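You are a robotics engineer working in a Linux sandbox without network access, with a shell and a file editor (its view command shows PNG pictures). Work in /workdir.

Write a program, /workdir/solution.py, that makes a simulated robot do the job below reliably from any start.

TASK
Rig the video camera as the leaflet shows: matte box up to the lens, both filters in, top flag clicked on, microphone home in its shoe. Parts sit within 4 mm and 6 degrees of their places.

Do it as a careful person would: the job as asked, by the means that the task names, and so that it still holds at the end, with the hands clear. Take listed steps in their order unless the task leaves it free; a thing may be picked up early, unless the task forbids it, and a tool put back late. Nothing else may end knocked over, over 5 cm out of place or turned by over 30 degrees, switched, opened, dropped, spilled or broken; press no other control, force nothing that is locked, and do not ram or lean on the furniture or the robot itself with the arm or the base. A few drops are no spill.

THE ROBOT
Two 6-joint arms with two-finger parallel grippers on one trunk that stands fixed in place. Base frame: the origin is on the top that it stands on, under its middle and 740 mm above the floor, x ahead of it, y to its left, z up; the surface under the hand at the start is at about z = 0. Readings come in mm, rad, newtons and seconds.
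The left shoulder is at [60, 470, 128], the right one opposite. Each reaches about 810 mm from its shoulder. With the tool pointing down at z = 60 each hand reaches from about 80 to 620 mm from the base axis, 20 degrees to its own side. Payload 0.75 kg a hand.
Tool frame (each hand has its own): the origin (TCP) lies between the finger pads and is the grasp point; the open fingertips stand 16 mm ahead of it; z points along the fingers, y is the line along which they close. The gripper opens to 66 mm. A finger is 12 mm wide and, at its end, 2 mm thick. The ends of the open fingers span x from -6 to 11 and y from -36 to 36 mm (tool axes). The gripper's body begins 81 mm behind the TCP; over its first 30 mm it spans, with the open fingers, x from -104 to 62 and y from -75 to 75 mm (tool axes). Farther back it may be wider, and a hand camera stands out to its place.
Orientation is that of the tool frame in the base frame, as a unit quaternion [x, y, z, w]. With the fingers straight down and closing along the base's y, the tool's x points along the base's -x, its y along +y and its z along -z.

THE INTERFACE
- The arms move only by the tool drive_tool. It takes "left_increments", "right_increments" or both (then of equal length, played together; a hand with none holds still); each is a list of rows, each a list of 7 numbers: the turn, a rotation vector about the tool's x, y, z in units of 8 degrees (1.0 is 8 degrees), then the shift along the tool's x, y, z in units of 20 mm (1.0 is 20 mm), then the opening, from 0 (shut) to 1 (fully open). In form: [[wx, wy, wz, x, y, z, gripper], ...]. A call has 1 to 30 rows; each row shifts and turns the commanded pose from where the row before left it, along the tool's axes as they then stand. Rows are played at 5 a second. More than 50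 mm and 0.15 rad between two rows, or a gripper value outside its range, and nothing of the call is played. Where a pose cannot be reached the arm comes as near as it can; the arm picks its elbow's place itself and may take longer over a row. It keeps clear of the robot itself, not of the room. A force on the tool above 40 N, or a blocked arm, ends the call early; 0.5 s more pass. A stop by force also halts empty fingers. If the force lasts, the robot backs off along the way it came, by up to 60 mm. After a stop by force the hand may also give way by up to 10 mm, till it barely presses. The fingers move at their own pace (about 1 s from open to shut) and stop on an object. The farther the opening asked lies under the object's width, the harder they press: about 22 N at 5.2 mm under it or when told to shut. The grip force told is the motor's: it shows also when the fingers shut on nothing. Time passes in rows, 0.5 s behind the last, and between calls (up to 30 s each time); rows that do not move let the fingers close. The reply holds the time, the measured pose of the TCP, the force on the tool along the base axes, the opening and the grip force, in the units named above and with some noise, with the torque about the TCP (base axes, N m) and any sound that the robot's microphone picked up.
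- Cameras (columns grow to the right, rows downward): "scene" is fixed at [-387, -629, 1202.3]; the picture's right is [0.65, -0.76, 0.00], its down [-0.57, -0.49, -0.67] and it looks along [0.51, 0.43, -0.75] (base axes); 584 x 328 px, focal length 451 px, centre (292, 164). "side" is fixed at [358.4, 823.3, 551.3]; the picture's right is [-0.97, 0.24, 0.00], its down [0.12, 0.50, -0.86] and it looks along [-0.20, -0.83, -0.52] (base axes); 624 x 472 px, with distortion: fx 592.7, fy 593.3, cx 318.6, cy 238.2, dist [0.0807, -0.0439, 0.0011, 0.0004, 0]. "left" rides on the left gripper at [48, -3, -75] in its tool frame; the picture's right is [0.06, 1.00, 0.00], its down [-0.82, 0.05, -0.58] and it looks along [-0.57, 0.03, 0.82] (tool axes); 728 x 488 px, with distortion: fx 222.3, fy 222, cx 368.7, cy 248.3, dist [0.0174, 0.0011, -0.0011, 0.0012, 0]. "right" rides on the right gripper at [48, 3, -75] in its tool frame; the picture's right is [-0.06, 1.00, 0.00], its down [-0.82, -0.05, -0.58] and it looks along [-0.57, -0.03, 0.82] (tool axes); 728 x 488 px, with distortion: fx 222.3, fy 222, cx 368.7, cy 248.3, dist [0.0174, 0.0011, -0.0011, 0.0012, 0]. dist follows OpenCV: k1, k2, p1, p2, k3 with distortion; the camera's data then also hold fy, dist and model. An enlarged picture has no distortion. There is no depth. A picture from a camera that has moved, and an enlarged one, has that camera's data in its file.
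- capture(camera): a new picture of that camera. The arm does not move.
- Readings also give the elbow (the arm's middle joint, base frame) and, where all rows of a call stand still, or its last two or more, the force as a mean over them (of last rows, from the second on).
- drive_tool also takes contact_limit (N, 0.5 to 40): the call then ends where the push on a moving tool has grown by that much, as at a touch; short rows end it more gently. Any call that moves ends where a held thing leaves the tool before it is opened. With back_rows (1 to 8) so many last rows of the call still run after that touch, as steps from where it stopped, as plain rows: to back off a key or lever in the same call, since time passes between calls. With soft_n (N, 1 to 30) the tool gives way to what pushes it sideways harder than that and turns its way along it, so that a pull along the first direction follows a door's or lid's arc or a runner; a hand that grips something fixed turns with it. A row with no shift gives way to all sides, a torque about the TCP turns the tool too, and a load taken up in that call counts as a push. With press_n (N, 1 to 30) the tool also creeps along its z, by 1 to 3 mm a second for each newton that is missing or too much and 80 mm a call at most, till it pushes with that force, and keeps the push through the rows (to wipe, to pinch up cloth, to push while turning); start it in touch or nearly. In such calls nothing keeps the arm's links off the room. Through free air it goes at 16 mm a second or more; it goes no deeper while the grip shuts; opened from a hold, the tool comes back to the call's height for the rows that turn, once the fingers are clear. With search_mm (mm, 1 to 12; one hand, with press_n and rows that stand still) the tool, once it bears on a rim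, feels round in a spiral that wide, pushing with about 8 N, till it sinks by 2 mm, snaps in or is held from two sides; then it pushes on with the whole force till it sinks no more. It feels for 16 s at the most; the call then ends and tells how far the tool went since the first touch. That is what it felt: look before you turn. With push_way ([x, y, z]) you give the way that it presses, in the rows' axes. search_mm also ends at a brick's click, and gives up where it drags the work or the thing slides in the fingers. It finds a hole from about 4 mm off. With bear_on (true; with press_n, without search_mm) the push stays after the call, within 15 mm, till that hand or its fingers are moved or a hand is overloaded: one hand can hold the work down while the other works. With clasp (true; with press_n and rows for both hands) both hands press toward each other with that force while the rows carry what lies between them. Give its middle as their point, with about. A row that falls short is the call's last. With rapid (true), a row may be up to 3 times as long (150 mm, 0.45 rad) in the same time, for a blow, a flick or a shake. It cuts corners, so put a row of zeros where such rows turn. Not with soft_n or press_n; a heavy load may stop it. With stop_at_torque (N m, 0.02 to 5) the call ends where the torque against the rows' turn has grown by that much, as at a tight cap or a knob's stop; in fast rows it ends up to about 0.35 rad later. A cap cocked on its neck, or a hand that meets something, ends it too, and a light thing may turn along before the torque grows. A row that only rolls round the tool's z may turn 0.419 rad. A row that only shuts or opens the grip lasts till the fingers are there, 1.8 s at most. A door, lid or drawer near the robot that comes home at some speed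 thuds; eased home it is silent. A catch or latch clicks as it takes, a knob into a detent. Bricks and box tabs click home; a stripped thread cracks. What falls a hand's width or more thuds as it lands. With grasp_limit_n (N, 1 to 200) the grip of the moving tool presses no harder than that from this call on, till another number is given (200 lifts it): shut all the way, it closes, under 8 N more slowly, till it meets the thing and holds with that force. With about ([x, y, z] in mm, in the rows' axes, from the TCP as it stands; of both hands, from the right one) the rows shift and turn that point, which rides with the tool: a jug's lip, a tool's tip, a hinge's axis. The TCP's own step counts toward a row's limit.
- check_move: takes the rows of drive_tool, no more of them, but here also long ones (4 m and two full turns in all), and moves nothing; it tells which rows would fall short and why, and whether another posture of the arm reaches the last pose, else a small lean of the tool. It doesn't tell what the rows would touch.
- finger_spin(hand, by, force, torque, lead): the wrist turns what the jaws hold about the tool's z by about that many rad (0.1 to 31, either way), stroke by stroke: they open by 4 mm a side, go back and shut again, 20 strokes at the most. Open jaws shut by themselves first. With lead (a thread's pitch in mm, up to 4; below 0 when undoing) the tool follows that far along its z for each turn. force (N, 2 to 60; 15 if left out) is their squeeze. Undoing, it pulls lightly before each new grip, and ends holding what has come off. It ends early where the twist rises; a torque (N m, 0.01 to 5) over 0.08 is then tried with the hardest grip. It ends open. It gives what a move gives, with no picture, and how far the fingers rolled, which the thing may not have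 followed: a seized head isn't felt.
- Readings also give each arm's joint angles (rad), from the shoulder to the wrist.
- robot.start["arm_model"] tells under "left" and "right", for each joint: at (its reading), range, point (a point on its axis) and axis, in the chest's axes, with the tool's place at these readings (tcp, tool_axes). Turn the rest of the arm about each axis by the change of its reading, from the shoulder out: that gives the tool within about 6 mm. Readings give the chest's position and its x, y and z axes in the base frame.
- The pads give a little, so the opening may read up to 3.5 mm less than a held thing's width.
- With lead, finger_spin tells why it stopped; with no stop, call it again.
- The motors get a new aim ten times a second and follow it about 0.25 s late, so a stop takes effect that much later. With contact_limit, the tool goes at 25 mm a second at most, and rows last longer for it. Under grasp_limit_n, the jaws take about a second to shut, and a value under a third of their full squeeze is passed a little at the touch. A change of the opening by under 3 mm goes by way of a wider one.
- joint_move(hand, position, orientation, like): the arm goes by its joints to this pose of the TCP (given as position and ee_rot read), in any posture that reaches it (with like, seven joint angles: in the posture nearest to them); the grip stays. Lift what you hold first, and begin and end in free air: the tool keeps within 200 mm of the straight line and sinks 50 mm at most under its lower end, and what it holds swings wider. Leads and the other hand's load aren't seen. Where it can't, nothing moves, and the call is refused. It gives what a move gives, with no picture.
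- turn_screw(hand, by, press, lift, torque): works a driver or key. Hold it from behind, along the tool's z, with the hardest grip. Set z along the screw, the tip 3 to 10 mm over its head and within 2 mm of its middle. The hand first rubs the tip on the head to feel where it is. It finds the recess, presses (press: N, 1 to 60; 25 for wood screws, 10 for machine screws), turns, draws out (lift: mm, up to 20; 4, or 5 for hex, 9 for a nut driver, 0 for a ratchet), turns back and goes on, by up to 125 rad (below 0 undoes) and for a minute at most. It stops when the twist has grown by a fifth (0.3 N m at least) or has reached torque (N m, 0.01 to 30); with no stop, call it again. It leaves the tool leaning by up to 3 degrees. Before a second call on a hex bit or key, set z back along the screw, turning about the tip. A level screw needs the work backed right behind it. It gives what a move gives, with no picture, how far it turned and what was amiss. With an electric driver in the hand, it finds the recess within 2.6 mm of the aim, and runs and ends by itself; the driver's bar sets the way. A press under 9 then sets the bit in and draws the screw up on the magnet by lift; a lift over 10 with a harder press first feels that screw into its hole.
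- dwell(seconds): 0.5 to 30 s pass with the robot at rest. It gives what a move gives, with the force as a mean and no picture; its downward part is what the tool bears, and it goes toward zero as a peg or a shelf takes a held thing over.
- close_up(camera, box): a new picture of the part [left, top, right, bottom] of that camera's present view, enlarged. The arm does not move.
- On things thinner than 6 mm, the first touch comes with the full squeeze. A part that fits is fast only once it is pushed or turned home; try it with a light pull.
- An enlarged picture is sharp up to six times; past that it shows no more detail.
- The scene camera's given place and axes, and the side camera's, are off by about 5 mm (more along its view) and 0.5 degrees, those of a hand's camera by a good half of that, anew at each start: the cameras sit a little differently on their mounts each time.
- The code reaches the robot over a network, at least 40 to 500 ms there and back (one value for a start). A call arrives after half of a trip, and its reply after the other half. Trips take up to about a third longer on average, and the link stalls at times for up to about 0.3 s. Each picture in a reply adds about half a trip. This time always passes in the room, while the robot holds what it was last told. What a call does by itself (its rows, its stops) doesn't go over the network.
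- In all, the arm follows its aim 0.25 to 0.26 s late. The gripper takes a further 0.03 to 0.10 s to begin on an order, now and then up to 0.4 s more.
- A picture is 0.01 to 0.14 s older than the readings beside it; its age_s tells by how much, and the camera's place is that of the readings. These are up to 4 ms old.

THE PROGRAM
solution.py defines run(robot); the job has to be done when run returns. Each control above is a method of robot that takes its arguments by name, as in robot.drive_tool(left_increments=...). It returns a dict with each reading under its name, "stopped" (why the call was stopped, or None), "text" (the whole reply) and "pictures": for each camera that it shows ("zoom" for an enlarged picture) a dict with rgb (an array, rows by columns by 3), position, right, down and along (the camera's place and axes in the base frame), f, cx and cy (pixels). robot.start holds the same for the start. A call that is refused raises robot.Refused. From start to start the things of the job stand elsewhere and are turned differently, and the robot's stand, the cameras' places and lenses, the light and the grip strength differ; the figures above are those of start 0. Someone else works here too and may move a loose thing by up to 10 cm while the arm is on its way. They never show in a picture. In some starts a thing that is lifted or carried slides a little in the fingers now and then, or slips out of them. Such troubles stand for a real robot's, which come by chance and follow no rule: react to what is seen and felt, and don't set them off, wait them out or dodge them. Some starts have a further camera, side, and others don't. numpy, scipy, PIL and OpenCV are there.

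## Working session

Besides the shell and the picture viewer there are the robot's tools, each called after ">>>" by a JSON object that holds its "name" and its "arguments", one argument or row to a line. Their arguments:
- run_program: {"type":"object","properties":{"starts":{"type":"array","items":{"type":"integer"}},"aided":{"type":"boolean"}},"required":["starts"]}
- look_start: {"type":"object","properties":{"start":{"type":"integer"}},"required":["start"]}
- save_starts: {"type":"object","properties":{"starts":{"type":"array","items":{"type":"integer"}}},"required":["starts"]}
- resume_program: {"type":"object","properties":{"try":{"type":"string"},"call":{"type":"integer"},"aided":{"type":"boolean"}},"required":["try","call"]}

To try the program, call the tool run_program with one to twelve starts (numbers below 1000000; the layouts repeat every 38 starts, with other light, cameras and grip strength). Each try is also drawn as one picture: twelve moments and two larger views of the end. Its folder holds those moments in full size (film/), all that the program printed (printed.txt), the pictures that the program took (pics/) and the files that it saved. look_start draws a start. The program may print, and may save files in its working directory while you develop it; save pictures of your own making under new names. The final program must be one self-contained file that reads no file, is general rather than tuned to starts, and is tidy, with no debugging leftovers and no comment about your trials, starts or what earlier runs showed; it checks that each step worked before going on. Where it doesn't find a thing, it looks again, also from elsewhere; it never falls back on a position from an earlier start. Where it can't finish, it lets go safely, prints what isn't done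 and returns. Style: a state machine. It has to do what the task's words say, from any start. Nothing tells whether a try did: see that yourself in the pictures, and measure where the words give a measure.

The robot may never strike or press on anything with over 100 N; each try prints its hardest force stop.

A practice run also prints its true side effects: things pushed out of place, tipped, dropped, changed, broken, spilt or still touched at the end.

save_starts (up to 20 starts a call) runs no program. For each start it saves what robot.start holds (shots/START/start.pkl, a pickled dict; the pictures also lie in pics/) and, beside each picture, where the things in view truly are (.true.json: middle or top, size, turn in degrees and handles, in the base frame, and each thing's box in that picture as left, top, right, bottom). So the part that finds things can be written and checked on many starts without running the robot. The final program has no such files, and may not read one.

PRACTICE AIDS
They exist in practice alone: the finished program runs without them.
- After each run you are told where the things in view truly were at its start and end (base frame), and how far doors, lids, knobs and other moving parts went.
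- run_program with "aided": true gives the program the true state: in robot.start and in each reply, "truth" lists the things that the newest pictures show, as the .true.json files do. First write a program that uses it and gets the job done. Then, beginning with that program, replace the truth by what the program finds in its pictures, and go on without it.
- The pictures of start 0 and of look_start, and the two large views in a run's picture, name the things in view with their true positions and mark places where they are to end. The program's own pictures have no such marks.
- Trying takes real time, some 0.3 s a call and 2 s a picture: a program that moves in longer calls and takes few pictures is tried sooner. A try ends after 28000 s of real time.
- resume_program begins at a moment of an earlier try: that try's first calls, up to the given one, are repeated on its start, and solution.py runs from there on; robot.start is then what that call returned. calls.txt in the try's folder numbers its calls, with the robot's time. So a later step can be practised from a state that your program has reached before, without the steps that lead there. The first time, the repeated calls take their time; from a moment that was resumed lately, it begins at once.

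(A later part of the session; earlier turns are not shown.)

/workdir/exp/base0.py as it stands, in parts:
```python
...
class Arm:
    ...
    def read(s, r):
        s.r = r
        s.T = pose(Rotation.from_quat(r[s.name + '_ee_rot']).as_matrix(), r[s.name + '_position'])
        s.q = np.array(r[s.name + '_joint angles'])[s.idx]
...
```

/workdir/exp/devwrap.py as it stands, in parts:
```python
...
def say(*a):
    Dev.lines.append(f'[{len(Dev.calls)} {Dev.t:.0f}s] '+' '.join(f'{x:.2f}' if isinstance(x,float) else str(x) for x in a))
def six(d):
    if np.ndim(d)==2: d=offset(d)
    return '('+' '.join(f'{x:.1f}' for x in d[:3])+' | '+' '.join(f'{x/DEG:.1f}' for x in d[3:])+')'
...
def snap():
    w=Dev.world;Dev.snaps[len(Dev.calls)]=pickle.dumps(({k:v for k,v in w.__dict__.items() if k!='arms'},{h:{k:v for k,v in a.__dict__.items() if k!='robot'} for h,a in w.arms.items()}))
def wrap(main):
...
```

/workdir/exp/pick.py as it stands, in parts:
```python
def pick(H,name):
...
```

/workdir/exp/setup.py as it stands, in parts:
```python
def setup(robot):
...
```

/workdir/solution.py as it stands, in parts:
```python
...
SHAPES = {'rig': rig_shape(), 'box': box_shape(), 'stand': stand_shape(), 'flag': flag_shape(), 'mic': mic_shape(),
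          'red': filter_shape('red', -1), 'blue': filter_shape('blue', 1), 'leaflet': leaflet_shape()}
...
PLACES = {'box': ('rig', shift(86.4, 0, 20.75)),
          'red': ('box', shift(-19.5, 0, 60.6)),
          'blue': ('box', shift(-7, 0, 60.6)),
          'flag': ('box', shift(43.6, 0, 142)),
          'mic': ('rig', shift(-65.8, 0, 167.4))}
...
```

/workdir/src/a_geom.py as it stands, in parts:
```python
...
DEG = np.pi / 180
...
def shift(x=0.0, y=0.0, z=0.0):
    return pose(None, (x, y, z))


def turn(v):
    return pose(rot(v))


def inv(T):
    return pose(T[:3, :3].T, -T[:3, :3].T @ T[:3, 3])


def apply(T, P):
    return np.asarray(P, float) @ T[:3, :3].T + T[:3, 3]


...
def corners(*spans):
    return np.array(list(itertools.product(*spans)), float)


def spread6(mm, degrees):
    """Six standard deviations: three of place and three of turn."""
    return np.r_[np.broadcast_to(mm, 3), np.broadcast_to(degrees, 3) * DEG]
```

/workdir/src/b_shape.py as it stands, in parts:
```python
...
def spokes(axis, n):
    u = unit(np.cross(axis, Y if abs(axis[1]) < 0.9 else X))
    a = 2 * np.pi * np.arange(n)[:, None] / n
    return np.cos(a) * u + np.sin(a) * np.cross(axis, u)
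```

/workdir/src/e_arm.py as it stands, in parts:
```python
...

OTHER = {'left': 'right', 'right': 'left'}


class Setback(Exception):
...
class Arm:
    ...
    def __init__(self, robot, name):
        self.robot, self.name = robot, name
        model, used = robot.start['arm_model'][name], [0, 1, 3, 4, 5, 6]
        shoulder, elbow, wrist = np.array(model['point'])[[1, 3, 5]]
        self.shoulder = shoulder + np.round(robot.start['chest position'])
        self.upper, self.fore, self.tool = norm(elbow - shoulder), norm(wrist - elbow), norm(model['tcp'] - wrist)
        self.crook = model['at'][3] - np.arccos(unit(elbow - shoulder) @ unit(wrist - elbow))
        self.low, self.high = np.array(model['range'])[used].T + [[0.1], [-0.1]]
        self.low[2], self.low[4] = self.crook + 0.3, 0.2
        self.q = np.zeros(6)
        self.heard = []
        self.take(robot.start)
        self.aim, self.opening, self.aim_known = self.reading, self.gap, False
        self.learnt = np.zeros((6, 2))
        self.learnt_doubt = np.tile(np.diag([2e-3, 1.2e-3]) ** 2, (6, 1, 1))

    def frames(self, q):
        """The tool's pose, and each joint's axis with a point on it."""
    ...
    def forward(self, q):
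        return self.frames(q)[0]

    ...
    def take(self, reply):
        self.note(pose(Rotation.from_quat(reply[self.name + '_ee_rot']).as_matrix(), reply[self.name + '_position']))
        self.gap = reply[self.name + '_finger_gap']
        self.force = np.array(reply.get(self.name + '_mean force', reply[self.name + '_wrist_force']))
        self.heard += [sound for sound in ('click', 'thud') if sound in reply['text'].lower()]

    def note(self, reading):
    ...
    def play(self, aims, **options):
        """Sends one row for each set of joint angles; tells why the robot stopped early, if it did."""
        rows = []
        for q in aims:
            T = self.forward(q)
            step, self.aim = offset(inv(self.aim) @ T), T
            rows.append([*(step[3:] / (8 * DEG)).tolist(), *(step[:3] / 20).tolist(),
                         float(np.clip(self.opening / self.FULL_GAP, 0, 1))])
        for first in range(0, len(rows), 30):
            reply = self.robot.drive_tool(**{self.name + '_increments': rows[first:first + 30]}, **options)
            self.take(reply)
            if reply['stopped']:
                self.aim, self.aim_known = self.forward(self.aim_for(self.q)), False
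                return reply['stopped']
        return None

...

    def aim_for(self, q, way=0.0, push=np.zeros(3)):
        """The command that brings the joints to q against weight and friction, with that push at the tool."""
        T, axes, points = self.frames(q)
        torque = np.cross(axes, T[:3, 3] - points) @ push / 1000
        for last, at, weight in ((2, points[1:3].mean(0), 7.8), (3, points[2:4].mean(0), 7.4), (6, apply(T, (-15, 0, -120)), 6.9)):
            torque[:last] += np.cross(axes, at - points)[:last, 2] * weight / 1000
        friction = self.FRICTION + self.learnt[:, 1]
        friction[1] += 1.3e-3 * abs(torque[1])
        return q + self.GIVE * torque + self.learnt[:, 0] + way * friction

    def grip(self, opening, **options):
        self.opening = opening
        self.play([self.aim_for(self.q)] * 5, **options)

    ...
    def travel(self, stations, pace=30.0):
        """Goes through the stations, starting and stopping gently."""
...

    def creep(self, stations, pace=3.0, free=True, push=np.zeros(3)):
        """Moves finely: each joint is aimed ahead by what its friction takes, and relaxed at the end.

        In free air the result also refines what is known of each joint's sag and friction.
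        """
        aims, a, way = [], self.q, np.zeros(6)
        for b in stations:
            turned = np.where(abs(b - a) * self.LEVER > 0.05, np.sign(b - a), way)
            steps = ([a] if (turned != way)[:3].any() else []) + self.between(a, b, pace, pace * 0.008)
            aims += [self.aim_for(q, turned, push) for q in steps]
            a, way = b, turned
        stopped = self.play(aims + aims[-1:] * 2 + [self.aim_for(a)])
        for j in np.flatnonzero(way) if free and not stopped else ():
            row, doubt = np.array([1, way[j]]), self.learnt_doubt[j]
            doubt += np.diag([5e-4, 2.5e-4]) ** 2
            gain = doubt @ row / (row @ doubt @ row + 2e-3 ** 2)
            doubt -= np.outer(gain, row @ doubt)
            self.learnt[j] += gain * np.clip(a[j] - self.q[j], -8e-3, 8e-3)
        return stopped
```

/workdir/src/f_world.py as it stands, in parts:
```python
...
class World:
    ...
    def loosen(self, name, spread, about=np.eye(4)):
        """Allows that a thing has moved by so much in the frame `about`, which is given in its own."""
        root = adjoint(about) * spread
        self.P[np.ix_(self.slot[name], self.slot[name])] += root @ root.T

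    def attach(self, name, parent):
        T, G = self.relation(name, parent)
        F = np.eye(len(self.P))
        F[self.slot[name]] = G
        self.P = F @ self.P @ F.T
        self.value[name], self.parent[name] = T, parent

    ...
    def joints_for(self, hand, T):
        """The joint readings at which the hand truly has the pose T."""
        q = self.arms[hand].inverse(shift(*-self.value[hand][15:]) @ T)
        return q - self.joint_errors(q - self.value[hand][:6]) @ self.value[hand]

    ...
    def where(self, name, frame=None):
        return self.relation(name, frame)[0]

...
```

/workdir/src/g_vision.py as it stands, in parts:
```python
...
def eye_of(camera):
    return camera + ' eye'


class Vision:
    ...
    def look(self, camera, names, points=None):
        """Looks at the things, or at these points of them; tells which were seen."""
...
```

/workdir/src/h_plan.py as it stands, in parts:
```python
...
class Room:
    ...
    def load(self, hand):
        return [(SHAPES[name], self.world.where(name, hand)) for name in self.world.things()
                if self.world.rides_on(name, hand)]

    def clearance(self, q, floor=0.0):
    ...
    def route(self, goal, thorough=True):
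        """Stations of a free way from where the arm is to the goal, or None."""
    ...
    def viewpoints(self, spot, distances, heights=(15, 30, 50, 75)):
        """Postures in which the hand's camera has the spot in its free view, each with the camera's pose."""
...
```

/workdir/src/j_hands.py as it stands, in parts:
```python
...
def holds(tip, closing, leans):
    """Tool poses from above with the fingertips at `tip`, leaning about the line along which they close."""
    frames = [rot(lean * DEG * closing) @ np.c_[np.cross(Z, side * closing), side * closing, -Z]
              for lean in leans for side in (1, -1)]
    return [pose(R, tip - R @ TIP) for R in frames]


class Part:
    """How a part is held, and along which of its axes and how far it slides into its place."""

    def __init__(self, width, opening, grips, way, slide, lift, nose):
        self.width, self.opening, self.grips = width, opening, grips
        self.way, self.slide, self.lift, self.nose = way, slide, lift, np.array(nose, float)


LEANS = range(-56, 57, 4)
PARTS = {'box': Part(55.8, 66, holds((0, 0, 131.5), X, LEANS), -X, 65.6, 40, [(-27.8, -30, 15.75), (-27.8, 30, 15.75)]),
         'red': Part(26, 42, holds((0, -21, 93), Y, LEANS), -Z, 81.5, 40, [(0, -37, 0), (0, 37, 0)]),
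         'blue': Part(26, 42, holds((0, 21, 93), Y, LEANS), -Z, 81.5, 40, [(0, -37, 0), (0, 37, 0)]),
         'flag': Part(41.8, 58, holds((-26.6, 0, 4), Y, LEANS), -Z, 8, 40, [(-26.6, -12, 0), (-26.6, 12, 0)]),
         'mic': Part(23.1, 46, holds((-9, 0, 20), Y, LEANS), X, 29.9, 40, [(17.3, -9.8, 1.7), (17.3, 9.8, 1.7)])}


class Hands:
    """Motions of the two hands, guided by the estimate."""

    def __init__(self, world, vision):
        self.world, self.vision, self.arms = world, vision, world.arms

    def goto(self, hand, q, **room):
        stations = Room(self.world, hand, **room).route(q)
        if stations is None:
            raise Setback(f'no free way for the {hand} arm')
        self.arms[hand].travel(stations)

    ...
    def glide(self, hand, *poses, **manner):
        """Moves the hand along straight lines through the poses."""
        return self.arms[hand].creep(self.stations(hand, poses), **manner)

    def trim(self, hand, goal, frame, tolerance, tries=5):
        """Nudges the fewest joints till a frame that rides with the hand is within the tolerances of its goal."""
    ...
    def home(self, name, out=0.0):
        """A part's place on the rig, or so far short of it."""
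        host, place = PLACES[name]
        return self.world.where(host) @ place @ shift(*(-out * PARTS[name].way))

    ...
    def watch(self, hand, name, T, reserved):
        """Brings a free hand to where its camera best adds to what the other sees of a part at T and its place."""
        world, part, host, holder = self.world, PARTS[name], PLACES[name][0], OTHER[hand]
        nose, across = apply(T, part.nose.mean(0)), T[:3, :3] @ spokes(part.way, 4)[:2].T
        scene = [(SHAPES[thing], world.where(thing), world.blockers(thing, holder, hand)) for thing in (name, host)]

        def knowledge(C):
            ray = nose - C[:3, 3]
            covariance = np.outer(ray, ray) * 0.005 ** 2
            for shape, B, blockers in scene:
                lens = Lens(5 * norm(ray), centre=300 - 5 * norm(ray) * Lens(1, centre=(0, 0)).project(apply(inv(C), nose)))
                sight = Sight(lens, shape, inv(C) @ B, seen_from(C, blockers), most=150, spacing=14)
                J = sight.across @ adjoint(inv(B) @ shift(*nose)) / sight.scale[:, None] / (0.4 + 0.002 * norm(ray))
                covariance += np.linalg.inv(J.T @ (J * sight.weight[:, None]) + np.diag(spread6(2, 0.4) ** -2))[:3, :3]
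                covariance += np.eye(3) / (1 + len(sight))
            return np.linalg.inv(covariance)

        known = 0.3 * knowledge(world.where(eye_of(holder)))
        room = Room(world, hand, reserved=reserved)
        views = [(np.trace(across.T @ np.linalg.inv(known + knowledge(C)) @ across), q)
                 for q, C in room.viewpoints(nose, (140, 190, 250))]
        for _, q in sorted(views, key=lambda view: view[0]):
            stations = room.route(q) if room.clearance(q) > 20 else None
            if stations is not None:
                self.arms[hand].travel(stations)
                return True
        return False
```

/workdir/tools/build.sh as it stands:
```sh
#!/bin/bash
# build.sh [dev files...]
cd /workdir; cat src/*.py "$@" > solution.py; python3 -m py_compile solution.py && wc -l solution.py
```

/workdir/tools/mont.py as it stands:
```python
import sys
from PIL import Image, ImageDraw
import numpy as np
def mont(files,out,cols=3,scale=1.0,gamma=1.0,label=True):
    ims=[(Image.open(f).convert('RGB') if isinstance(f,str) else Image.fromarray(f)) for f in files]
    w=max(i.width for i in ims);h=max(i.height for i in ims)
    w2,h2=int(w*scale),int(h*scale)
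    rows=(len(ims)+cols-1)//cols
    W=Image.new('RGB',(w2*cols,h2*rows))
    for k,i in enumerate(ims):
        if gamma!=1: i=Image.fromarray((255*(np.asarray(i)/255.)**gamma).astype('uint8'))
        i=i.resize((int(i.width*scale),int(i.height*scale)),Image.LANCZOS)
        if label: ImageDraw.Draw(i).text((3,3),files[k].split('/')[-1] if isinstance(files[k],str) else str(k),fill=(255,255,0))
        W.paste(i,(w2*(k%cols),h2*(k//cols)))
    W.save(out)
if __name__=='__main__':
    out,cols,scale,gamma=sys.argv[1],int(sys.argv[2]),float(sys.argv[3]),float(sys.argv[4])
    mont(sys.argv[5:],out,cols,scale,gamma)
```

```bash
cd /workdir; cat exp/devwrap.py exp/setup.py exp/pick.py exp/e1.py tools/dev.py
```

```text
# ======== dev
import pickle, time
np.set_printoptions(suppress=True, precision=2, linewidth=200)
TRUE={'video camera':'rig','matte box':'box','red filter':'red','blue filter':'blue','top flag':'flag','orange microphone':'mic','filter stand':'stand','leaflet':'leaflet'}
def truepose(t): return pose(rot(Z*t['yaw']*DEG),[t['centre'][0],t['centre'][1],t['foot_top_z'][0]])
class Dev:
    calls=[];fits=[];lines=[];t=0;truth={}
def say(*a):
    Dev.lines.append(f'[{len(Dev.calls)} {Dev.t:.0f}s] '+' '.join(f'{x:.2f}' if isinstance(x,float) else str(x) for x in a))
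def six(d):
    if np.ndim(d)==2: d=offset(d)
    return '('+' '.join(f'{x:.1f}' for x in d[:3])+' | '+' '.join(f'{x/DEG:.1f}' for x in d[3:])+')'
def _strip(r):
    return {**r,'pictures':{k:{a:b for a,b in v.items() if a!='rgb'} for k,v in r['pictures'].items()}}
class Tap:
    def __init__(s,robot): s.r=robot;s.start=robot.start;s.Refused=robot.Refused
    def __getattr__(s,n):
        def f(**k):
            r=getattr(s.r,n)(**k);Dev.calls.append((n,k,_strip(r)));Dev.t=r.get('t',Dev.t)
            for t in r.get('truth') or []: Dev.truth[TRUE.get(t['name'])]=t
            extra=[l for l in r['text'].split('\n') if not l.startswith(('t:','left_','right_','chest','left joints','right joints'))]
            if n=='drive_tool' and (r['stopped'] or extra): say('REPLY',r['stopped'],extra)
            return r
        return f
def _key(w,sh):
    for k,v in {**SHAPES,'LIMB':LIMB,'PEDESTAL':PEDESTAL,'TRUNK':TRUNK,**{round(a.gap):w.shape(h) for h,a in w.arms.items()}}.items():
        if v is sh: return k
_trim=Hands.trim
def _trim2(self,hand,goal,frame,tol,tries=5):
    o=[]
    for k in range(tries+1):
        m=offset(inv(goal@frame)@self.world.where(hand)@frame);o.append(six(m))
        if abs(m/tol).max()<1 or k==tries: break
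        _trim(self,hand,goal,frame,tol,1)
    say(' trim',*o)
Hands.trim=_trim2
_fit=World.fit
def _fit2(self,picture,eye,name,*a,**k):
    f=_fit(self,picture,eye,name,*a,**k)
    if f.count>=12:
        s=Sight(picture,f.shape,f.T,f.blockers)
        Dev.fits.append(dict(call=getattr(picture,'call',len(Dev.calls)),eye=eye,name=name,T=f.T,guess=f.guess,q=f.quality,n=f.count,uv=np.float16(s.uv),gaps={h:a.gap for h,a in self.arms.items()},blockers=[(_key(self,b[0]),b[1],b[2]) for b in f.blockers]))
        m=shift(*f.shape.middle)
        say('  fit',eye[:-4],name,f'q{f.quality:.2f} n{f.count} s{f.surprise:.0f}',six(inv(f.guess@m)@f.T@m),'WIDE' if a or k else '')
    return f
World.fit=_fit2
_pinit=Picture.__init__
def _pinit2(self,data): _pinit(self,data);self.call=len(Dev.calls)
Picture.__init__=_pinit2
_winit=World.__init__
def _winit2(self,arms): _winit(self,arms);Dev.world=self
World.__init__=_winit2
Dev.snaps={}
def snap():
    w=Dev.world;Dev.snaps[len(Dev.calls)]=pickle.dumps(({k:v for k,v in w.__dict__.items() if k!='arms'},{h:{k:v for k,v in a.__dict__.items() if k!='robot'} for h,a in w.arms.items()}))
def wrap(main):
    def run(robot):
        import traceback
        t=time.process_time()
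        try: main(Tap(robot))
        except Exception: say(traceback.format_exc());print(traceback.format_exc()[-600:])
        snap();pickle.dump(Dev.snaps,open('snaps.pkl','wb'))
        say('cpu',time.process_time()-t)
        open('log.txt','w').write('\n'.join(Dev.lines)+'\n');pickle.dump((_strip(robot.start),Dev.calls,Dev.fits),open('log.pkl','wb'))
    return run
def setup(robot):
    arms={h:Arm(robot,h) for h in OTHER};w=World(arms);v=Vision(robot,w);H=Hands(w,v)
    th={TRUE[t['name']]:truepose(t) for t in robot.start['truth']}
    th['rig']=th['rig']@shift(z=.75)
    for n in th:
        if n not in IN_STAND: w.put(n,th[n],spread6((5,5,.4),(.05,.05,3)))
    for n in IN_STAND: w.put(n,IN_STAND[n],spread6((.7,.7,.3),(.2,1.5,.7)),'stand')
    for c in('scene','left','right'):
        for n in('rig','stand','box','flag','mic'): v.match(v.lens[c],c,n)
    for h in arms: H.park(h)
    for n in('rig','stand','box'): v.look('scene',[n])
    for h in arms: v.look(h,['rig'])
    return arms,w,v,H
def pick(H,name):
    w,v,part=H.world,H.vision,PARTS[name]
    hand,G,lee,clear=H.choose_grip(name);arm=H.arms[hand];say('grip',name,hand,G[:3,2],G[:3,0],lee,clear)
    H.park(OTHER[hand])
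    arm.opening=part.opening
    H.goto(hand,w.joints_for(hand,shift(z=60)@w.where(name)@G))
    names=['stand',name] if name in IN_STAND else [name]
    w.loosen(names[0],spread6((3,3,0),(0,0,2)))
    if name not in v.look(hand,names): raise Setback('not seen')
    H.glide(hand,shift(z=22)@w.where(name)@G,pace=7);v.look(hand,names)
    H.glide(hand,w.where(name)@G);v.look(hand,names)
    H.trim(hand,w.where(name)@G,np.eye(4),spread6((1.2,.8,1.2),.7))
    arm.grip(0);say('gap',arm.gap)
    w.attach(name,hand);w.loosen(name,spread6(1.5,3),G);v.look(hand,[name]);say('in hand',six(inv(G)@w.where(hand,name)))
    H.glide(hand,shift(z=part.lift)@w.where(hand),free=False);w.loosen(name,spread6(1.5,3),G);v.look(hand,[name]);say('lifted',six(inv(G)@w.where(hand,name)),arm.gap,arm.force)
    return hand,G
def setup(robot):
    arms={h:Arm(robot,h) for h in OTHER};w=World(arms);v=Vision(robot,w);H=Hands(w,v)
    th={TRUE[t['name']]:truepose(t) for t in robot.start['truth']}
    th['rig']=th['rig']@shift(z=.75)
    for n in th:
        if n not in IN_STAND: w.put(n,th[n],spread6((5,5,.4),(.05,.05,3)))
    for n in IN_STAND: w.put(n,IN_STAND[n],spread6((.7,.7,.3),(.2,1.5,.7)),'stand')
    for c in('scene','left','right'):
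        for n in('rig','stand','box','flag','mic'): v.match(v.lens[c],c,n)
    for h in arms: H.park(h)
    for n in('rig','stand','box'): v.look('scene',[n])
    for h in arms: v.look(h,['rig'])
    return arms,w,v,H
def pick(H,name):
    w,v,part=H.world,H.vision,PARTS[name]
    hand,G,lee,clear=H.choose_grip(name);arm=H.arms[hand];say('grip',name,hand,G[:3,2],G[:3,0],lee,clear)
    H.park(OTHER[hand])
    arm.opening=part.opening
    H.goto(hand,w.joints_for(hand,shift(z=60)@w.where(name)@G))
    names=['stand',name] if name in IN_STAND else [name]
    w.loosen(names[0],spread6((3,3,0),(0,0,2)))
    if name not in v.look(hand,names): raise Setback('not seen')
    H.glide(hand,shift(z=22)@w.where(name)@G,pace=7);v.look(hand,names)
    H.glide(hand,w.where(name)@G);v.look(hand,names)
    H.trim(hand,w.where(name)@G,np.eye(4),spread6((1.2,.8,1.2),.7))
    arm.grip(0);say('gap',arm.gap)
    w.attach(name,hand);w.loosen(name,spread6(1.5,3),G);v.look(hand,[name]);say('in hand',six(inv(G)@w.where(hand,name)))
    H.glide(hand,shift(z=part.lift)@w.where(hand),free=False);w.loosen(name,spread6(1.5,3),G);v.look(hand,[name]);say('lifted',six(inv(G)@w.where(hand,name)),arm.gap,arm.force)
    return hand,G
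def err(H,name):
    n=shift(*PARTS[name].nose.mean(0));return offset(inv(H.home(name)@n)@H.world.where(name)@n)
def lookall(H,hand,name,cams):
    w,v,part=H.world,H.vision,PARTS[name];host=PLACES[name][0];o=[]
    if host=='box': w.loosen('box',spread6((.3,.03,.03),.03))
    for c in cams:
        P=apply(w.where(name),(part.nose[:,None]+corners(*[(-28,28)]*3)).reshape(-1,3))
        v.look(c,[name,host] if c==hand else [host,name],P if c!=hand or name!='box' else None)
        o+=[c,six(err(H,name))]
    say(' err',*o)
def align(H,hand,name,G):
    w,v,part=H.world,H.vision,PARTS[name];arm=H.arms[hand]
    goal=lambda out,up=0:shift(z=up)@H.home(name,out)@w.where(hand,name)
    H.goto(hand,w.joints_for(hand,goal(part.slide+15,12*(name=='mic'))))
    w.loosen(name,spread6(.5,1),G);lookall(H,hand,name,[hand,'scene'])
    t=time.process_time();ok=H.watch(OTHER[hand],name,H.home(name,part.slide+4),[w.joints_for(hand,goal(0))]);say('watch',ok,time.process_time()-t,w.where(eye_of(OTHER[hand]),name)[:3,3])
    lookall(H,hand,name,[OTHER[hand]])
    nose=shift(*part.nose.mean(0));tol=spread6(.35+1.0*abs(part.way),.5);up=.5*(name=='mic');bite={'flag':3.5,'mic':4,'box':4}.get(name,6)
    for k in range(8):
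        H.glide(hand,goal(part.slide+3,up),pace=2,free=k==0);w.loosen(name,spread6(.1,.2),G);lookall(H,hand,name,[hand,OTHER[hand]])
        H.trim(hand,goal(part.slide+2.5,up),w.where(name,hand)@nose,tol)
        H.glide(hand,goal(part.slide-bite,0),pace=1.2,free=False);say('PECK',k,'force',arm.force,'by reading',six(err(H,name)),arm.heard)
        w.loosen(name,spread6(.3,1),G);lookall(H,hand,name,[hand,OTHER[hand]])
        if -err(H,name)[:3]@part.way<part.slide-bite+2: break
    return goal
def insert(H,hand,name,G,goal,outs):
    w,v,part=H.world,H.vision,PARTS[name];arm=H.arms[hand]
    for out in outs:
        H.glide(hand,goal(max(out,-1),.3*(name=='mic')),pace=2,free=False,push=-min(out,0)*H.home(name)[:3,:3]@part.way);say('OUT',out,'force',arm.force,'by reading',six(err(H,name)),arm.heard)
        w.loosen(name,spread6(.4,1),G);lookall(H,hand,name,[hand,OTHER[hand]]);say('in hand',six(inv(G)@w.where(hand,name)))
        if -err(H,name)[:3]@part.way>max(out,0)+7: return False
    return True
def release(H,hand,name,G):
    w,v,part=H.world,H.vision,PARTS[name];arm=H.arms[hand]
    arm.grip(min(66,part.width+7));w.attach(name,PLACES[name][0]);w.loosen(name,spread6(1.5,1.5),shift(*SHAPES[name].middle))
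    H.glide(hand,shift(z=45)@w.where(hand),pace=6,free=False);arm.opening=66;lookall(H,hand,name,[hand,OTHER[hand],'scene']);say('truth',Dev.truth[name]['centre'],Dev.truth['box']['centre'])
def main(robot):
    arms,w,v,H=setup(robot)
    for name,outs in(('box',[50,20,-2]),('red',[65,30,0]),('blue',[65,30,0]),('flag',[0,-4,-8,-12,-16]),('mic',[15,0,-3])):
        hand,G=pick(H,name);goal=align(H,hand,name,G)
        if not insert(H,hand,name,G,goal,outs): print(name,'stuck');return
        release(H,hand,name,G);print(name,six(err(H,name)))
run=wrap(main)
import os
os.environ['OMP_NUM_THREADS']='1';os.environ['OPENBLAS_NUM_THREADS']='1'
import glob,json,pickle,time,sys
for _f in sorted(glob.glob('/workdir/src/*.py')): exec(compile(open(_f).read(),_f,'exec'))
sys.path.insert(0,'/workdir/tools')
from mont import mont
np.set_printoptions(suppress=True,precision=2,linewidth=200)
TRUE={'video camera':'rig','matte box':'box','red filter':'red','blue filter':'blue','top flag':'flag','orange microphone':'mic','filter stand':'stand','leaflet':'leaflet'}
def truepose(t): return pose(rot(Z*t['yaw']*DEG),[t['centre'][0],t['centre'][1],t['foot_top_z'][0]])
def truth(s):
    th={}
    for f in glob.glob(f'/workdir/shots/{s%38}/pics/*.true.json'):
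        for t in json.load(open(f))['things']: th[TRUE[t['name']]]=truepose(t)
    return th
def start(s): return pickle.load(open(f'/workdir/shots/{s}/start.pkl','rb'))
def campose(p):
    R=np.c_[p['right'],p['down'],p['along']];u,_,v=np.linalg.svd(R);return pose(u@v,p['position'])
def overlay(pic,shape,T,blockers=(),im=None,col=(0,255,0),gamma=.6,k=1):
    if im is None:
        im=np.uint8(255*(pic.rgb/255)**gamma)
        if k!=1: im=cv2.resize(im,None,fx=k,fy=k,interpolation=cv2.INTER_CUBIC)
    s=Sight(pic,shape,T,blockers,spacing=4/k)
    for u,v in (s.uv+.5)*k-.5:
        im[int(round(v)),int(round(u))]=col
    return im

def load_world(d,call=None):
    S=pickle.load(open(glob.glob('/workdir/runs/'+d)[0]+'/snaps.pkl','rb'));W,A=pickle.loads(S[max(k for k in S if call is None or k<=call)])
    w=World.__new__(World);w.__dict__=W;w.arms={}
    for h in A: w.arms[h]=Arm.__new__(Arm);w.arms[h].__dict__=A[h]
    return w
def true_world(s):
    from types import SimpleNamespace as NS
    r=NS(start=start(s));w=World({h:Arm(r,h) for h in OTHER});v=Vision(r,w)
    for n,T in truth(s).items():
        if n in IN_STAND: w.put(n,IN_STAND[n],spread6(1,1),'stand')
        else: w.put(n,T,spread6(1,1))
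    return w,v
```

```bash
cd /workdir; python3 - <<'E'
import pickle,glob,collections
c=collections.Counter()
for f in glob.glob('runs/*/log.pkl'):
    try: st,calls,fits=pickle.load(open(f,'rb'))
    except Exception as e: continue
    for n,k,r in calls:
        for l in r['text'].split('\n'):
            if not l.startswith(('t:','left_','right_','chest','left joints','right joints')): c[(n,l[:150] if n!='close_up' else l[:20],str(r['stopped'])[:60])]+=1
for k,v in c.most_common(25): print(v,k)
print(list(r.keys()))
E
cat runs/010_start6/printed.txt | head; grep -n "PECK\|OUT\|watch\|grip" runs/010_start6/log.txt | cut -c1-170 | head -50
```

```text
box (0.6 -0.0 -0.1 | -0.0 -0.1 0.3)
red (0.1 -0.2 0.4 | -0.1 -0.3 0.2)
blue (1.3 -0.0 0.5 | -0.1 -0.4 -0.0)
flag (-0.9 -0.1 0.3 | 0.1 -0.3 0.3)
mic (0.4 0.3 -0.5 | -0.1 -0.2 -0.3)
21:[9 8s] grip box right [ 0.  0. -1.] [ 0. -1.  0.] 0.28 0.85
36:[24 45s] watch True 2.33 [-157.71 -200.28   85.24]
46:[33 60s] PECK 0 force [-4.9 -7.  -6.6] by reading (64.5 0.4 -0.5 | 0.0 -0.4 0.1) []
58:[41 71s] PECK 1 force [-0.2 -1.2 -3.7] by reading (61.7 0.8 -0.2 | -0.0 -0.1 0.1) []
64:[44 75s] OUT 50 force [-0.1 -0.2 -3.2] by reading (49.3 0.2 -0.2 | 0.0 -0.1 0.4) []
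71:[47 81s] OUT 20 force [ 1.  -0.8 -2.2] by reading (19.9 0.8 -0.1 | 0.1 -0.0 0.1) []
78:[50 86s] OUT -2 force [2.7 4.1 0.8] by reading (0.9 0.6 -0.0 | -0.1 -0.5 0.2) []
93:[57 93s] grip red left [ 0.28  0.   -0.96] [0.96 0.   0.28] 0.24 9.11
111:[74 139s] watch True 1.36 [170.8   -2.95  85.66]
121:[84 156s] PECK 0 force [  5.5 -10.2   5. ] by reading (-0.3 -0.7 75.0 | -0.3 0.0 0.1) []
127:[87 160s] OUT 65 force [ 3.5 -7.3  3.1] by reading (-0.2 -0.9 65.8 | -0.0 0.1 -0.0) []
134:[90 167s] OUT 30 force [-1.6  4.1 -5. ] by reading (-1.0 -1.6 31.7 | -0.2 -0.1 0.1) []
141:[93 174s] OUT 0 force [ 1.1 -3.4 -1.6] by reading (-0.6 -1.1 1.4 | 0.1 0.0 0.3) []
156:[100 180s] grip blue left [ 0.41  0.   -0.91] [0.91 0.   0.41] 0.23 0.93
174:[120 230s] watch True 1.82 [164.26  39.42 175.99]
184:[127 242s] PECK 0 force [-1.2  3.3 -2.1] by reading (-0.0 -0.2 79.0 | 0.1 -0.4 0.0) []
196:[138 259s] PECK 1 force [-2.7  3.8 -2.3] by reading (0.3 -1.4 78.8 | 0.1 -0.3 0.0) []
208:[149 277s] PECK 2 force [  7.3 -10.1   6.3] by reading (1.3 -0.0 76.5 | -0.0 -0.2 0.2) []
214:[152 281s] OUT 65 force [ 5.5 -9.2  4.8] by reading (1.6 -1.3 66.5 | 0.1 -0.3 -0.0) []
221:[155 288s] OUT 30 force [ 1.5 -3.2  0.3] by reading (1.1 -2.0 30.8 | 0.1 -0.1 -0.4) []
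228:[158 294s] OUT 0 force [ 4.9 -6.7  2.6] by reading (0.4 -0.3 0.5 | -0.0 -0.1 -0.1) []
243:[165 301s] grip flag right [ 0.  0. -1.] [1. 0. 0.] 0.27 4.20
257:[181 343s] watch True 1.49 [-140.36 -189.86  106.98]
266:[190 359s] PECK 0 force [3.7 7.9 4.1] by reading (-0.4 1.4 7.2 | 0.2 0.3 -0.1) []
276:[201 375s] PECK 1 force [-5.1 -7.7 -4.7] by reading (0.9 -0.2 5.2 | -0.1 -0.0 -0.0) []
281:[204 379s] OUT 0 force [-3.7 -7.7 -3.6] by reading (0.1 0.2 1.0 | 0.1 0.1 0.1) []
288:[207 382s] OUT -4 force [-0.2 -0.9 -0.4] by reading (0.2 -0.1 0.1 | -0.1 -0.0 0.1) []
294:[210 385s] OUT -8 force [-4.6 -8.7 -5.6] by reading (0.3 -0.2 0.2 | -0.2 -0.1 0.1) []
300:[213 388s] OUT -12 force [-0.5 -0.3 -0.8] by reading (0.2 -0.1 0.1 | -0.1 -0.0 0.1) []
306:[216 391s] OUT -16 force [-4.9 -9.9 -5. ] by reading (1.0 -0.2 0.2 | -0.1 0.0 0.1) []
320:[223 398s] grip mic left [ 0.  0. -1.] [-1.  0.  0.] 0.56 9.74
335:[240 440s] watch True 1.69 [274.61   1.33  47.98]
345:[248 454s] PECK 0 force [-4.3  4.3 -4.2] by reading (-25.9 -1.4 -0.3 | -0.1 0.2 0.2) []
351:[251 458s] OUT 15 force [-2.  3. -3.] by reading (-15.0 -0.9 -0.0 | 0.0 0.2 -0.0) []
358:[254 463s] OUT 0 force [-3.7  5.4 -4.6] by reading (-0.6 -1.1 0.3 | -0.2 0.0 -0.2) []
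365:[257 466s] OUT -3 force [ 4.  -5.8  2.9] by reading (1.3 -0.0 0.2 | 0.1 0.1 -0.1) []Traceback (most recent call last):
  File "<stdin>", line 6, in <module>
ValueError: too many values to unpack (expected 3)
```

```bash
cd /workdir; python3 - <<'E'
import pickle,glob,collections
c=collections.Counter()
for f in glob.glob('runs/01*/log.pkl'):
    st,calls,fits=pickle.load(open(f,'rb'))
    for n,k,r in calls:
        for l in r['text'].split('\n'):
            if not l.startswith(('t:','left_','right_','chest','left joints','right joints')): c[(n,l[:150] if n!='close_up' else l[:20],str(r['stopped'])[:60])]+=1
for k,v in c.most_common(12): print(v,k)
print(list(r.keys()))
print([x for x in calls if x[0]=='drive_tool'][-1][2]['text'])
print([x for x in calls if x[0]=='drive_tool'][-1][2]['pictures'].keys())
E
```

```text
18 ('close_up', '1.53 times; it has a', 'None')
18 ('close_up', '1.57 times; it has a', 'None')
16 ('close_up', '6.00 times; it has a', 'None')
9 ('close_up', '2.55 times; it has a', 'None')
8 ('close_up', '3.50 times; it has a', 'None')
7 ('close_up', '1.96 times; it has a', 'None')
7 ('close_up', '2.11 times; it has a', 'None')
6 ('close_up', '5.98 times; it has a', 'None')
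6 ('close_up', '3.68 times; it has a', 'None')
6 ('close_up', '1.97 times; it has a', 'None')
6 ('close_up', '1.81 times; it has a', 'None')
6 ('close_up', '1.86 times; it has a', 'None')
['stopped', 'text', 't', 'left_position', 'left_ee_rot', 'left_wrist_force', 'left_wrist_torque', 'left_finger_gap', 'left_grip_force', 'left_joint angles', 'left_elbow', 'right_position', 'right_ee_rot', 'right_wrist_force', 'right_wrist_torque', 'right_finger_gap', 'right_grip_force', 'right_joint angles', 'right_elbow', "left joints allow a turn about the tool's z of", 'chest position', 'chest axes', 'truth', 'pictures']
t: 225.8
left_position: [247.9, 401.9, 297.5]
left_ee_rot: [0.174, 0.985, -0.001, 0.003]
left_wrist_force: [2.0, -2.4, -0.4]
left_wrist_torque: [0.03, -0.11, 0.15]
left_finger_gap: 41.8
left_grip_force: 0.0
left_joint angles: [0.347, -0.497, 0.0, 1.808, 0.0, 1.826, -0.005]
left_elbow: [-25.0, 500.9, 420.0]
right_position: [282.2, -78.3, 322.6]
right_ee_rot: [0.913, -0.407, 0.037, 0.018]
right_wrist_force: [0.1, -2.5, -1.3]
right_wrist_torque: [0.03, 0.03, -0.02]
right_finger_gap: 41.4
right_grip_force: 30.8
right_joint angles: [1.089, 0.56, 0.0, 0.403, -0.096, 2.208, -1.271]
right_elbow: [156.9, -284.2, 351.0]
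left joints allow a turn about the tool's z of: [2.967, -2.967]
chest position: [0.0, 0.2, 128.1]
chest axes: [[1.0, 0.0, 0.0], [0.0, 1.0, 0.0], [0.0, 0.0, 1.0]]
dict_keys([])
```

```bash
cd /workdir; cat > tools/ed.py <<'E'
def sub(f,*pairs):
    p='/workdir/'+f;s=open(p).read()
    for a,b in zip(pairs[::2],pairs[1::2]):
        assert s.count(a)==1,(f,s.count(a),a)
        s=s.replace(a,b)
    open(p,'w').write(s)
def cut(f,a,b,new):
    p='/workdir/'+f;s=open(p).read()
    assert s.count(a)==1,(f,s.count(a),a)
    i=s.index(a);j=s.index(b,i) if b else len(s)
    open(p,'w').write(s[:i]+new+s[j:])
E
PYTHONPATH=tools python3 - <<'E'
from ed import *
sub('src/e_arm.py',
"""        self.force = np.array(reply.get(self.name + '_mean force', reply[self.name + '_wrist_force']))
        self.heard += [sound for sound in ('click', 'thud') if sound in reply['text'].lower()]
""","""        self.clicked |= any(sound in reply['text'].lower() for sound in ('click', 'snap'))
""",
"""        self.q = np.zeros(6)
        self.heard = []
""","""        self.clicked = False
""",
"""            if reply['stopped']:
                self.aim, self.aim_known = self.forward(self.aim_for(self.q)), False
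                return reply['stopped']
""","""            if reply['stopped'] or 'as far as the arm can' in reply['text']:
                self.aim, self.aim_known = self.forward(self.aim_for(self.q)), False
                return reply['stopped'] or 'out of reach'
""",
'''    def aim_for(self, q, way=0.0, push=np.zeros(3)):
        """The command that brings the joints to q against weight and friction, with that push at the tool."""
        T, axes, points = self.frames(q)
        torque = np.cross(axes, T[:3, 3] - points) @ push / 1000
''','''    def aim_for(self, q, way=0.0, push=NO_PUSH):
        """The command that brings the joints to q against weight and friction, and pushes: a force, a tool point."""
        T, axes, points = self.frames(q)
        torque = np.cross(axes, apply(T, push[1]) - points) @ push[0] / 1000
''',
"free=True, push=np.zeros(3)):","free=True, push=NO_PUSH):",
"[self.aim_for(a)])","[self.aim_for(a, 0.0, push)])",
"OTHER = {'left': 'right', 'right': 'left'}\n","OTHER = {'left': 'right', 'right': 'left'}\nNO_PUSH = np.zeros((2, 3))\n")
cut('src/j_hands.py','class Part:','class Hands:','''class Part:
    """How a part is held, and how it goes into its place.

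    It slides along its axis `way` for `slide` mm, with the middle or a corner of its nose, `lead`, going first.
    It is canted by the rotation vector `cant` till, `bite` mm in, the whole nose has entered.
    """

    def __init__(self, width, opening, grips, way, slide, nose, bite, lead=(0, 0, 0), cant=0 * X):
        self.width, self.opening, self.grips = width, opening, grips
        self.way, self.slide, self.bite, self.cant = way, slide, bite, cant
        self.nose, self.lead = np.array(nose, float), np.add(nose, lead)
        self.across = np.eye(3)[way == 0]


LEANS = range(-56, 57, 4)
LIFT = 40
PARTS = {'box': Part(55.8, 66, holds((0, 0, 131.5), X, LEANS), -X, 65.95, (-27.95, 0, 15.85), 6),
         'red': Part(26, 42, holds((0, -21, 93), Y, LEANS), -Z, 82, (0, 0, 0), 7, -37 * Y, 3 * DEG * X),
         'blue': Part(26, 42, holds((0, 21, 93), Y, LEANS), -Z, 82, (0, 0, 0), 7, 37 * Y, -3 * DEG * X),
         'flag': Part(41.8, 58, holds((-26.5, 0, 4), Y, LEANS), -Z, 8.15, (-26.5, 0, 0), 3),
         'mic': Part(23.1, 46, holds((-9, 0, 20), Y, LEANS), X, 30, (17.9, 0, 1.7), 5)}


''')
sub('src/j_hands.py',"shift(z=part.lift)","shift(z=LIFT)",
"apply(T, part.nose.mean(0)), T[:3, :3] @ spokes(part.way, 4)[:2].T","apply(T, part.nose), T[:3, :3] @ part.across.T")
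cut('src/j_hands.py',"        views = [(np.trace",None,'''        for distances in ((140, 190, 250), (330, 420, 520)):
            views = [(np.trace(across.T @ np.linalg.inv(known + knowledge(C)) @ across), q)
                     for q, C in room.viewpoints(nose, distances)]
            for _, q in sorted(views, key=lambda view: view[0]):
                stations = room.route(q, thorough=False) if room.clearance(q) > 20 else None
                if stations is not None:
                    self.arms[hand].travel(stations)
                    return True
        return False


''')
sub('exp/setup.py',"    th['rig']=th['rig']@shift(z=.75)\n","")
sub('exp/pick.py',"shift(z=part.lift)","shift(z=LIFT)",",arm.force)",")")
E
cat > src/k_fit.py <<'E'
# ----------------------------------------------------------------- fitting

class Fitting:
    """One part in one hand, on its way into its place."""

    def __init__(self, hands, name, hand, grip):
        self.hands, self.world, self.vision = hands, hands.world, hands.vision
        self.name, self.hand, self.grip = name, hand, grip
        self.part, self.host, self.arm = PARTS[name], PLACES[name][0], hands.arms[hand]
        self.balks, self.aside = 0, np.zeros(2)

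    def short(self):
        """How far the leading point is from its place."""
        part = self.part
        return (part.lead - apply(inv(self.hands.home(self.name)) @ self.world.where(self.name), part.lead)) @ part.way

    def goal(self, out, aside=(0, 0)):
        """The hand's pose for the part to be so far short of its place."""
        part = self.part
        cant = part.cant * np.clip(2 - (part.slide - out) / (part.bite + 3), 0, 1)
        canted = shift(*(part.lead + aside @ part.across)) @ turn(cant) @ shift(*-part.lead)
        return self.hands.home(self.name, out) @ canted @ self.world.where(self.hand, self.name)

    def push(self, force):
        way = self.hands.home(self.name)[:3, :3] @ self.part.way
        return force * way, apply(self.world.where(self.name, self.hand), self.part.lead)

    def inspect(self, *cameras):
        """Looks at the nose and its opening, allowing that the part and the box have given a little."""
        world, name = self.world, self.name
        world.loosen(name, spread6(0.3, 1), self.grip)
        if self.host == 'box':
            world.loosen('box', spread6((0.8, 0.1, 0.1), (0.1, 0.4, 0.2)), shift(-8, 0, 16))
        for camera in (self.hand, OTHER[self.hand], *cameras):
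            points = apply(world.where(name), self.part.nose + corners((-28, 28), SHAPES[name].high[1] * np.array([-1, 1]) + (-24, 24), (-28, 28)))
            own = camera == self.hand
            self.vision.look(camera, [name, self.host][::1 if own else -1], None if own and name == 'box' else points)

    def line_up(self, out):
        self.hands.glide(self.hand, self.goal(out, self.aside), pace=2, free=False)
        self.inspect()
        nose = self.world.where(self.name, self.hand) @ shift(*self.part.lead)
        self.hands.trim(self.hand, self.goal(out, self.aside), nose, spread6(0.35 + abs(self.part.way), 0.5))

    def probe(self, out):
        """Goes on to `out` and pushes lightly while circling."""
        self.hands.glide(self.hand, self.goal(out, self.aside), pace=1.2, free=False)
        swing, force = min(0.7 + 0.4 * self.balks, 2.0), min(1.5 + 0.3 * self.balks, 3.0)
        circles = [self.goal(out, self.aside + swing * np.sin(a / 4) * np.array([np.cos(a), np.sin(a)]))
                   for a in np.linspace(0, 4 * np.pi, 11)]
        self.hands.glide(self.hand, *circles, pace=0.8, free=False, push=self.push(force))
        self.inspect()
E
cat > exp/e5.py <<'E'
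def err(F):
    n=shift(*F.part.lead);return six(inv(F.hands.home(F.name)@n)@F.world.where(F.name)@n)+(' box '+six(inv(F.hands.home('box'))@F.world.where('box')) if F.host=='box' else '')
_ins=Fitting.inspect
def _ins2(F,*c):
    a=err(F);_ins(F,*c);say(' err',a,'->',err(F))
Fitting.inspect=_ins2
def enter(F):
    part=F.part;F.balks=0;out=part.slide;F.line_up(out+2.5);o=[]
    for k in range(14):
        F.probe(out-1.5);now=F.short();o.append(round(part.slide-now,1));say('PROBE',k,F.balks,part.slide-now)
        if now<part.slide-part.bite: return o
        if now>out-1:
            F.balks+=1;F.line_up(now+2.5)
        out=min(now,part.slide)
    return o+['FAIL']
def main(robot):
    arms,w,v,H=setup(robot)
    for name in PARTS:
        hand,G=pick(H,name);F=Fitting(H,name,hand,G);part=F.part;arm=F.arm
        H.goto(hand,w.joints_for(hand,shift(z=12*(name=='mic'))@F.goal(part.slide+15)))
        w.loosen(name,spread6(.5,1),G);v.look(hand,[name,F.host]);snap()
        ok=H.watch(OTHER[hand],name,H.home(name,part.slide+4),[w.joints_for(hand,F.goal(0))]);say('watch',ok,w.where(eye_of(OTHER[hand]),name)[:3,3])
        F.inspect('scene')
        for cyc in range(3):
            o=enter(F);print(name,*o)
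            if 'FAIL' in o: return
            if cyc<2: H.glide(hand,F.goal(part.slide+6),pace=2,free=False);F.inspect()
        out=F.short()
        while out>1:
            out=max(0,out-25);H.glide(hand,F.goal(out),pace=2,free=False);F.inspect();say('OUT',out,F.short())
        arm.clicked=False
        for f in (2,5,9) if name=='flag' else (2,):
            H.glide(hand,F.goal(-1),pace=1,free=False,push=F.push(f));F.inspect();say('PUSH',f,F.short(),arm.clicked)
            if arm.clicked: break
        arm.grip(min(66,part.width+7));w.attach(name,F.host);w.loosen(name,spread6(1.5,1.5),shift(*SHAPES[name].middle))
        H.glide(hand,shift(z=45)@w.where(hand),pace=6,free=False);arm.opening=66;F.inspect('scene');print(err(F))
run=wrap(main)
E
tools/build.sh exp/devwrap.py exp/setup.py exp/pick.py exp/e5.py
```

```text
1388 solution.py
```

>>> {"name": "run_program", "arguments": {
  "starts": [19,30],
  "aided": true
}}

```text
start 19: the program ran to its end; ended at 844 s after 454 calls; force stops 0; side effects: none; picture: runs/014_start19/film.png
truly, at the start (base frame, mm): matte box middle [368.0, -227.0, 75.0], turned -23.0 degrees; red filter middle [499.0, 191.0, 61.0], turned -105.0 degrees; blue filter middle [511.0, 237.0, 61.0], turned -105.0 degrees; orange microphone middle [105.0, 313.0, 22.0], turned -135.0 degrees; top flag middle [335.0, -458.0, 8.0], turned 92.0 degrees; video camera middle [318.0, -30.0, 88.0], turned -90.0 degrees; leaflet middle [564.0, -240.0, 133.0], turned -100.0 degrees; filter stand middle [505.0, 214.0, 15.0], turned -105.0 degrees
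truly, at the end (base frame, mm): matte box middle [318.0, -127.0, 97.0], turned -91.0 degrees; red filter middle [318.0, -107.0, 136.0], turned -91.0 degrees; blue filter middle [318.0, -120.0, 136.0], turned -91.0 degrees; orange microphone middle [318.0, 33.0, 190.0], turned -89.0 degrees; top flag middle [317.0, -170.0, 172.0], turned -91.0 degrees; video camera middle [318.0, -30.0, 88.0], turned -90.0 degrees; leaflet middle [564.0, -240.0, 133.0], turned -100.0 degrees; filter stand middle [507.0, 214.0, 15.0], turned -105.0 degrees
box 3.0 7.1
box 4.0 8.7
box 4.9 10.2
(0.3 0.4 -0.5 | -0.0 -0.1 -0.0)
red 4.7 10.7
red 3.9 9.3
red 4.5 0.4 4.3 6.3 11.1
(2.5 -0.0 1.1 | -0.2 -1.8 0.2) box (4.1 0.5 -0.5 | -0.1 0.5 0.8)
blue 4.4 9.0
blue 5.0 10.1
blue 7.7
(-2.6 0.3 1.0 | -0.1 1.1 0.4) box (9.2 0.1 -0.4 | 0.0 0.1 -0.1)
flag 2.7 5.3
flag 1.4 3.2
flag 2.3 4.5
(-1.8 -0.8 0.9 | 0.6 -0.5 -0.3) box (10.8 -0.2 -0.7 | -0.5 0.3 -0.5)
mic 5.4
mic 4.4 7.7
mic 3.6 8.2
(-0.2 0.5 -0.3 | 0.2 0.2 0.5)

start 30: the program ran to its end; ended at 1009 s after 518 calls; force stops 0; side effects: top flag is still touched; picture: runs/014_start30/film.png
truly, at the start (base frame, mm): matte box middle [336.0, -70.0, 75.0], turned -32.0 degrees; red filter middle [392.0, 138.0, 61.0], turned -111.0 degrees; blue filter middle [409.0, 183.0, 61.0], turned -111.0 degrees; orange microphone middle [193.0, 181.0, 22.0], turned 45.0 degrees; top flag middle [263.0, -352.0, 8.0], turned -132.0 degrees; video camera middle [218.0, -30.0, 88.0], turned -90.0 degrees; filter stand middle [400.0, 161.0, 15.0], turned -111.0 degrees; leaflet middle [504.0, -217.0, 133.0], turned -89.0 degrees
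truly, at the end (base frame, mm): matte box middle [194.0, -133.0, 97.0], turned -96.0 degrees; red filter middle [196.0, -113.0, 136.0], turned -96.0 degrees; blue filter middle [227.0, -104.0, 149.0], turned -98.0 degrees; orange microphone middle [193.0, 181.0, 22.0], turned 45.0 degrees; top flag middle [213.0, -171.0, 183.0], turned -94.0 degrees; video camera middle [205.0, -32.0, 88.0], turned -96.0 degrees; leaflet middle [504.0, -217.0, 133.0], turned -89.0 degrees; filter stand middle [404.0, 162.0, 15.0], turned -113.0 degrees
box 1.6 3.1 3.8 6.1
box 3.1 4.1 7.3
box 4.1 7.3
(0.1 -0.3 -0.3 | -0.2 -0.0 0.0)
red 2.6 3.8 7.0
red -0.3 3.0 2.5 10.3
red 38.0
(-25.8 -4.5 -19.0 | 0.5 0.8 0.2) box (-6.8 -0.6 0.4 | -0.1 -2.6 -0.5)
blue 11.4
blue 3.2 11.9
blue 4.4 11.5
(15.1 14.8 3.0 | 0.6 -11.6 -3.7) box (8.5 -1.7 1.3 | 1.7 -1.9 -4.5)
flag -0.9 -0.6 -0.9 -1.1 -0.9 -0.9 -0.9 -1.0 -1.1 -1.0 -1.0 -1.2 -1.1 -2.0 FAIL
```

```bash
cd /workdir; n=$(grep -n "PROBE 0 0 38" runs/014_start30/log.txt | cut -d: -f1); grep -n watch runs/014_start30/log.txt; sed -n "$((n-42)),$((n+1))p" runs/014_start30/log.txt | cut -c1-200
```

```text
35:[23 52s] watch True [-392.29 -205.54  126.21]
183:[138 267s] watch True [164.25 -35.08  80.96]
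315:[258 518s] watch True [141.4   -6.45  19.3 ]
420:[343 689s] watch True [-269.36   47.13   57.68]sed: invalid option -- '4'
Usage: sed [OPTION]... {script-only-if-no-other-script} [input-file]...

  -n, --quiet, --silent
                 suppress automatic printing of pattern space
      --debug
                 annotate program execution
  -e script, --expression=script
                 add the script to the commands to be executed
  -f script-file, --file=script-file
                 add the contents of script-file to the commands to be executed
  --follow-symlinks
                 follow symlinks when processing in place
  -i[SUFFIX], --in-place[=SUFFIX]
                 edit files in place (makes backup if SUFFIX supplied)
  -l N, --line-length=N
                 specify the desired line-wrap length for the 'l' command
  --posix
                 disable all GNU extensions.
  -E, -r, --regexp-extended
                 use extended regular expressions in the script
                 (for portability use POSIX -E).
  -s, --separate
                 consider files as separate rather than as a single,
                 continuous long stream.
      --sandbox
                 operate in sandbox mode (disable e/r/w commands).
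  -u, --unbuffered
                 load minimal amounts of data from the input files and flush
                 the output buffers more often
  -z, --null-data
                 separate lines by NUL characters
      --help     display this help and exit
      --version  output version information and exit

If no -e, --expression, -f, or --file option is given, then the first
non-option argument is taken as the sed script to interpret.  All
remaining arguments are names of input files; if no input files are
specified, then the standard input is read.

GNU sed home page: <https://www.gnu.org/software/sed/>.
General help using GNU software: <https://www.gnu.org/gethelp/>.
```

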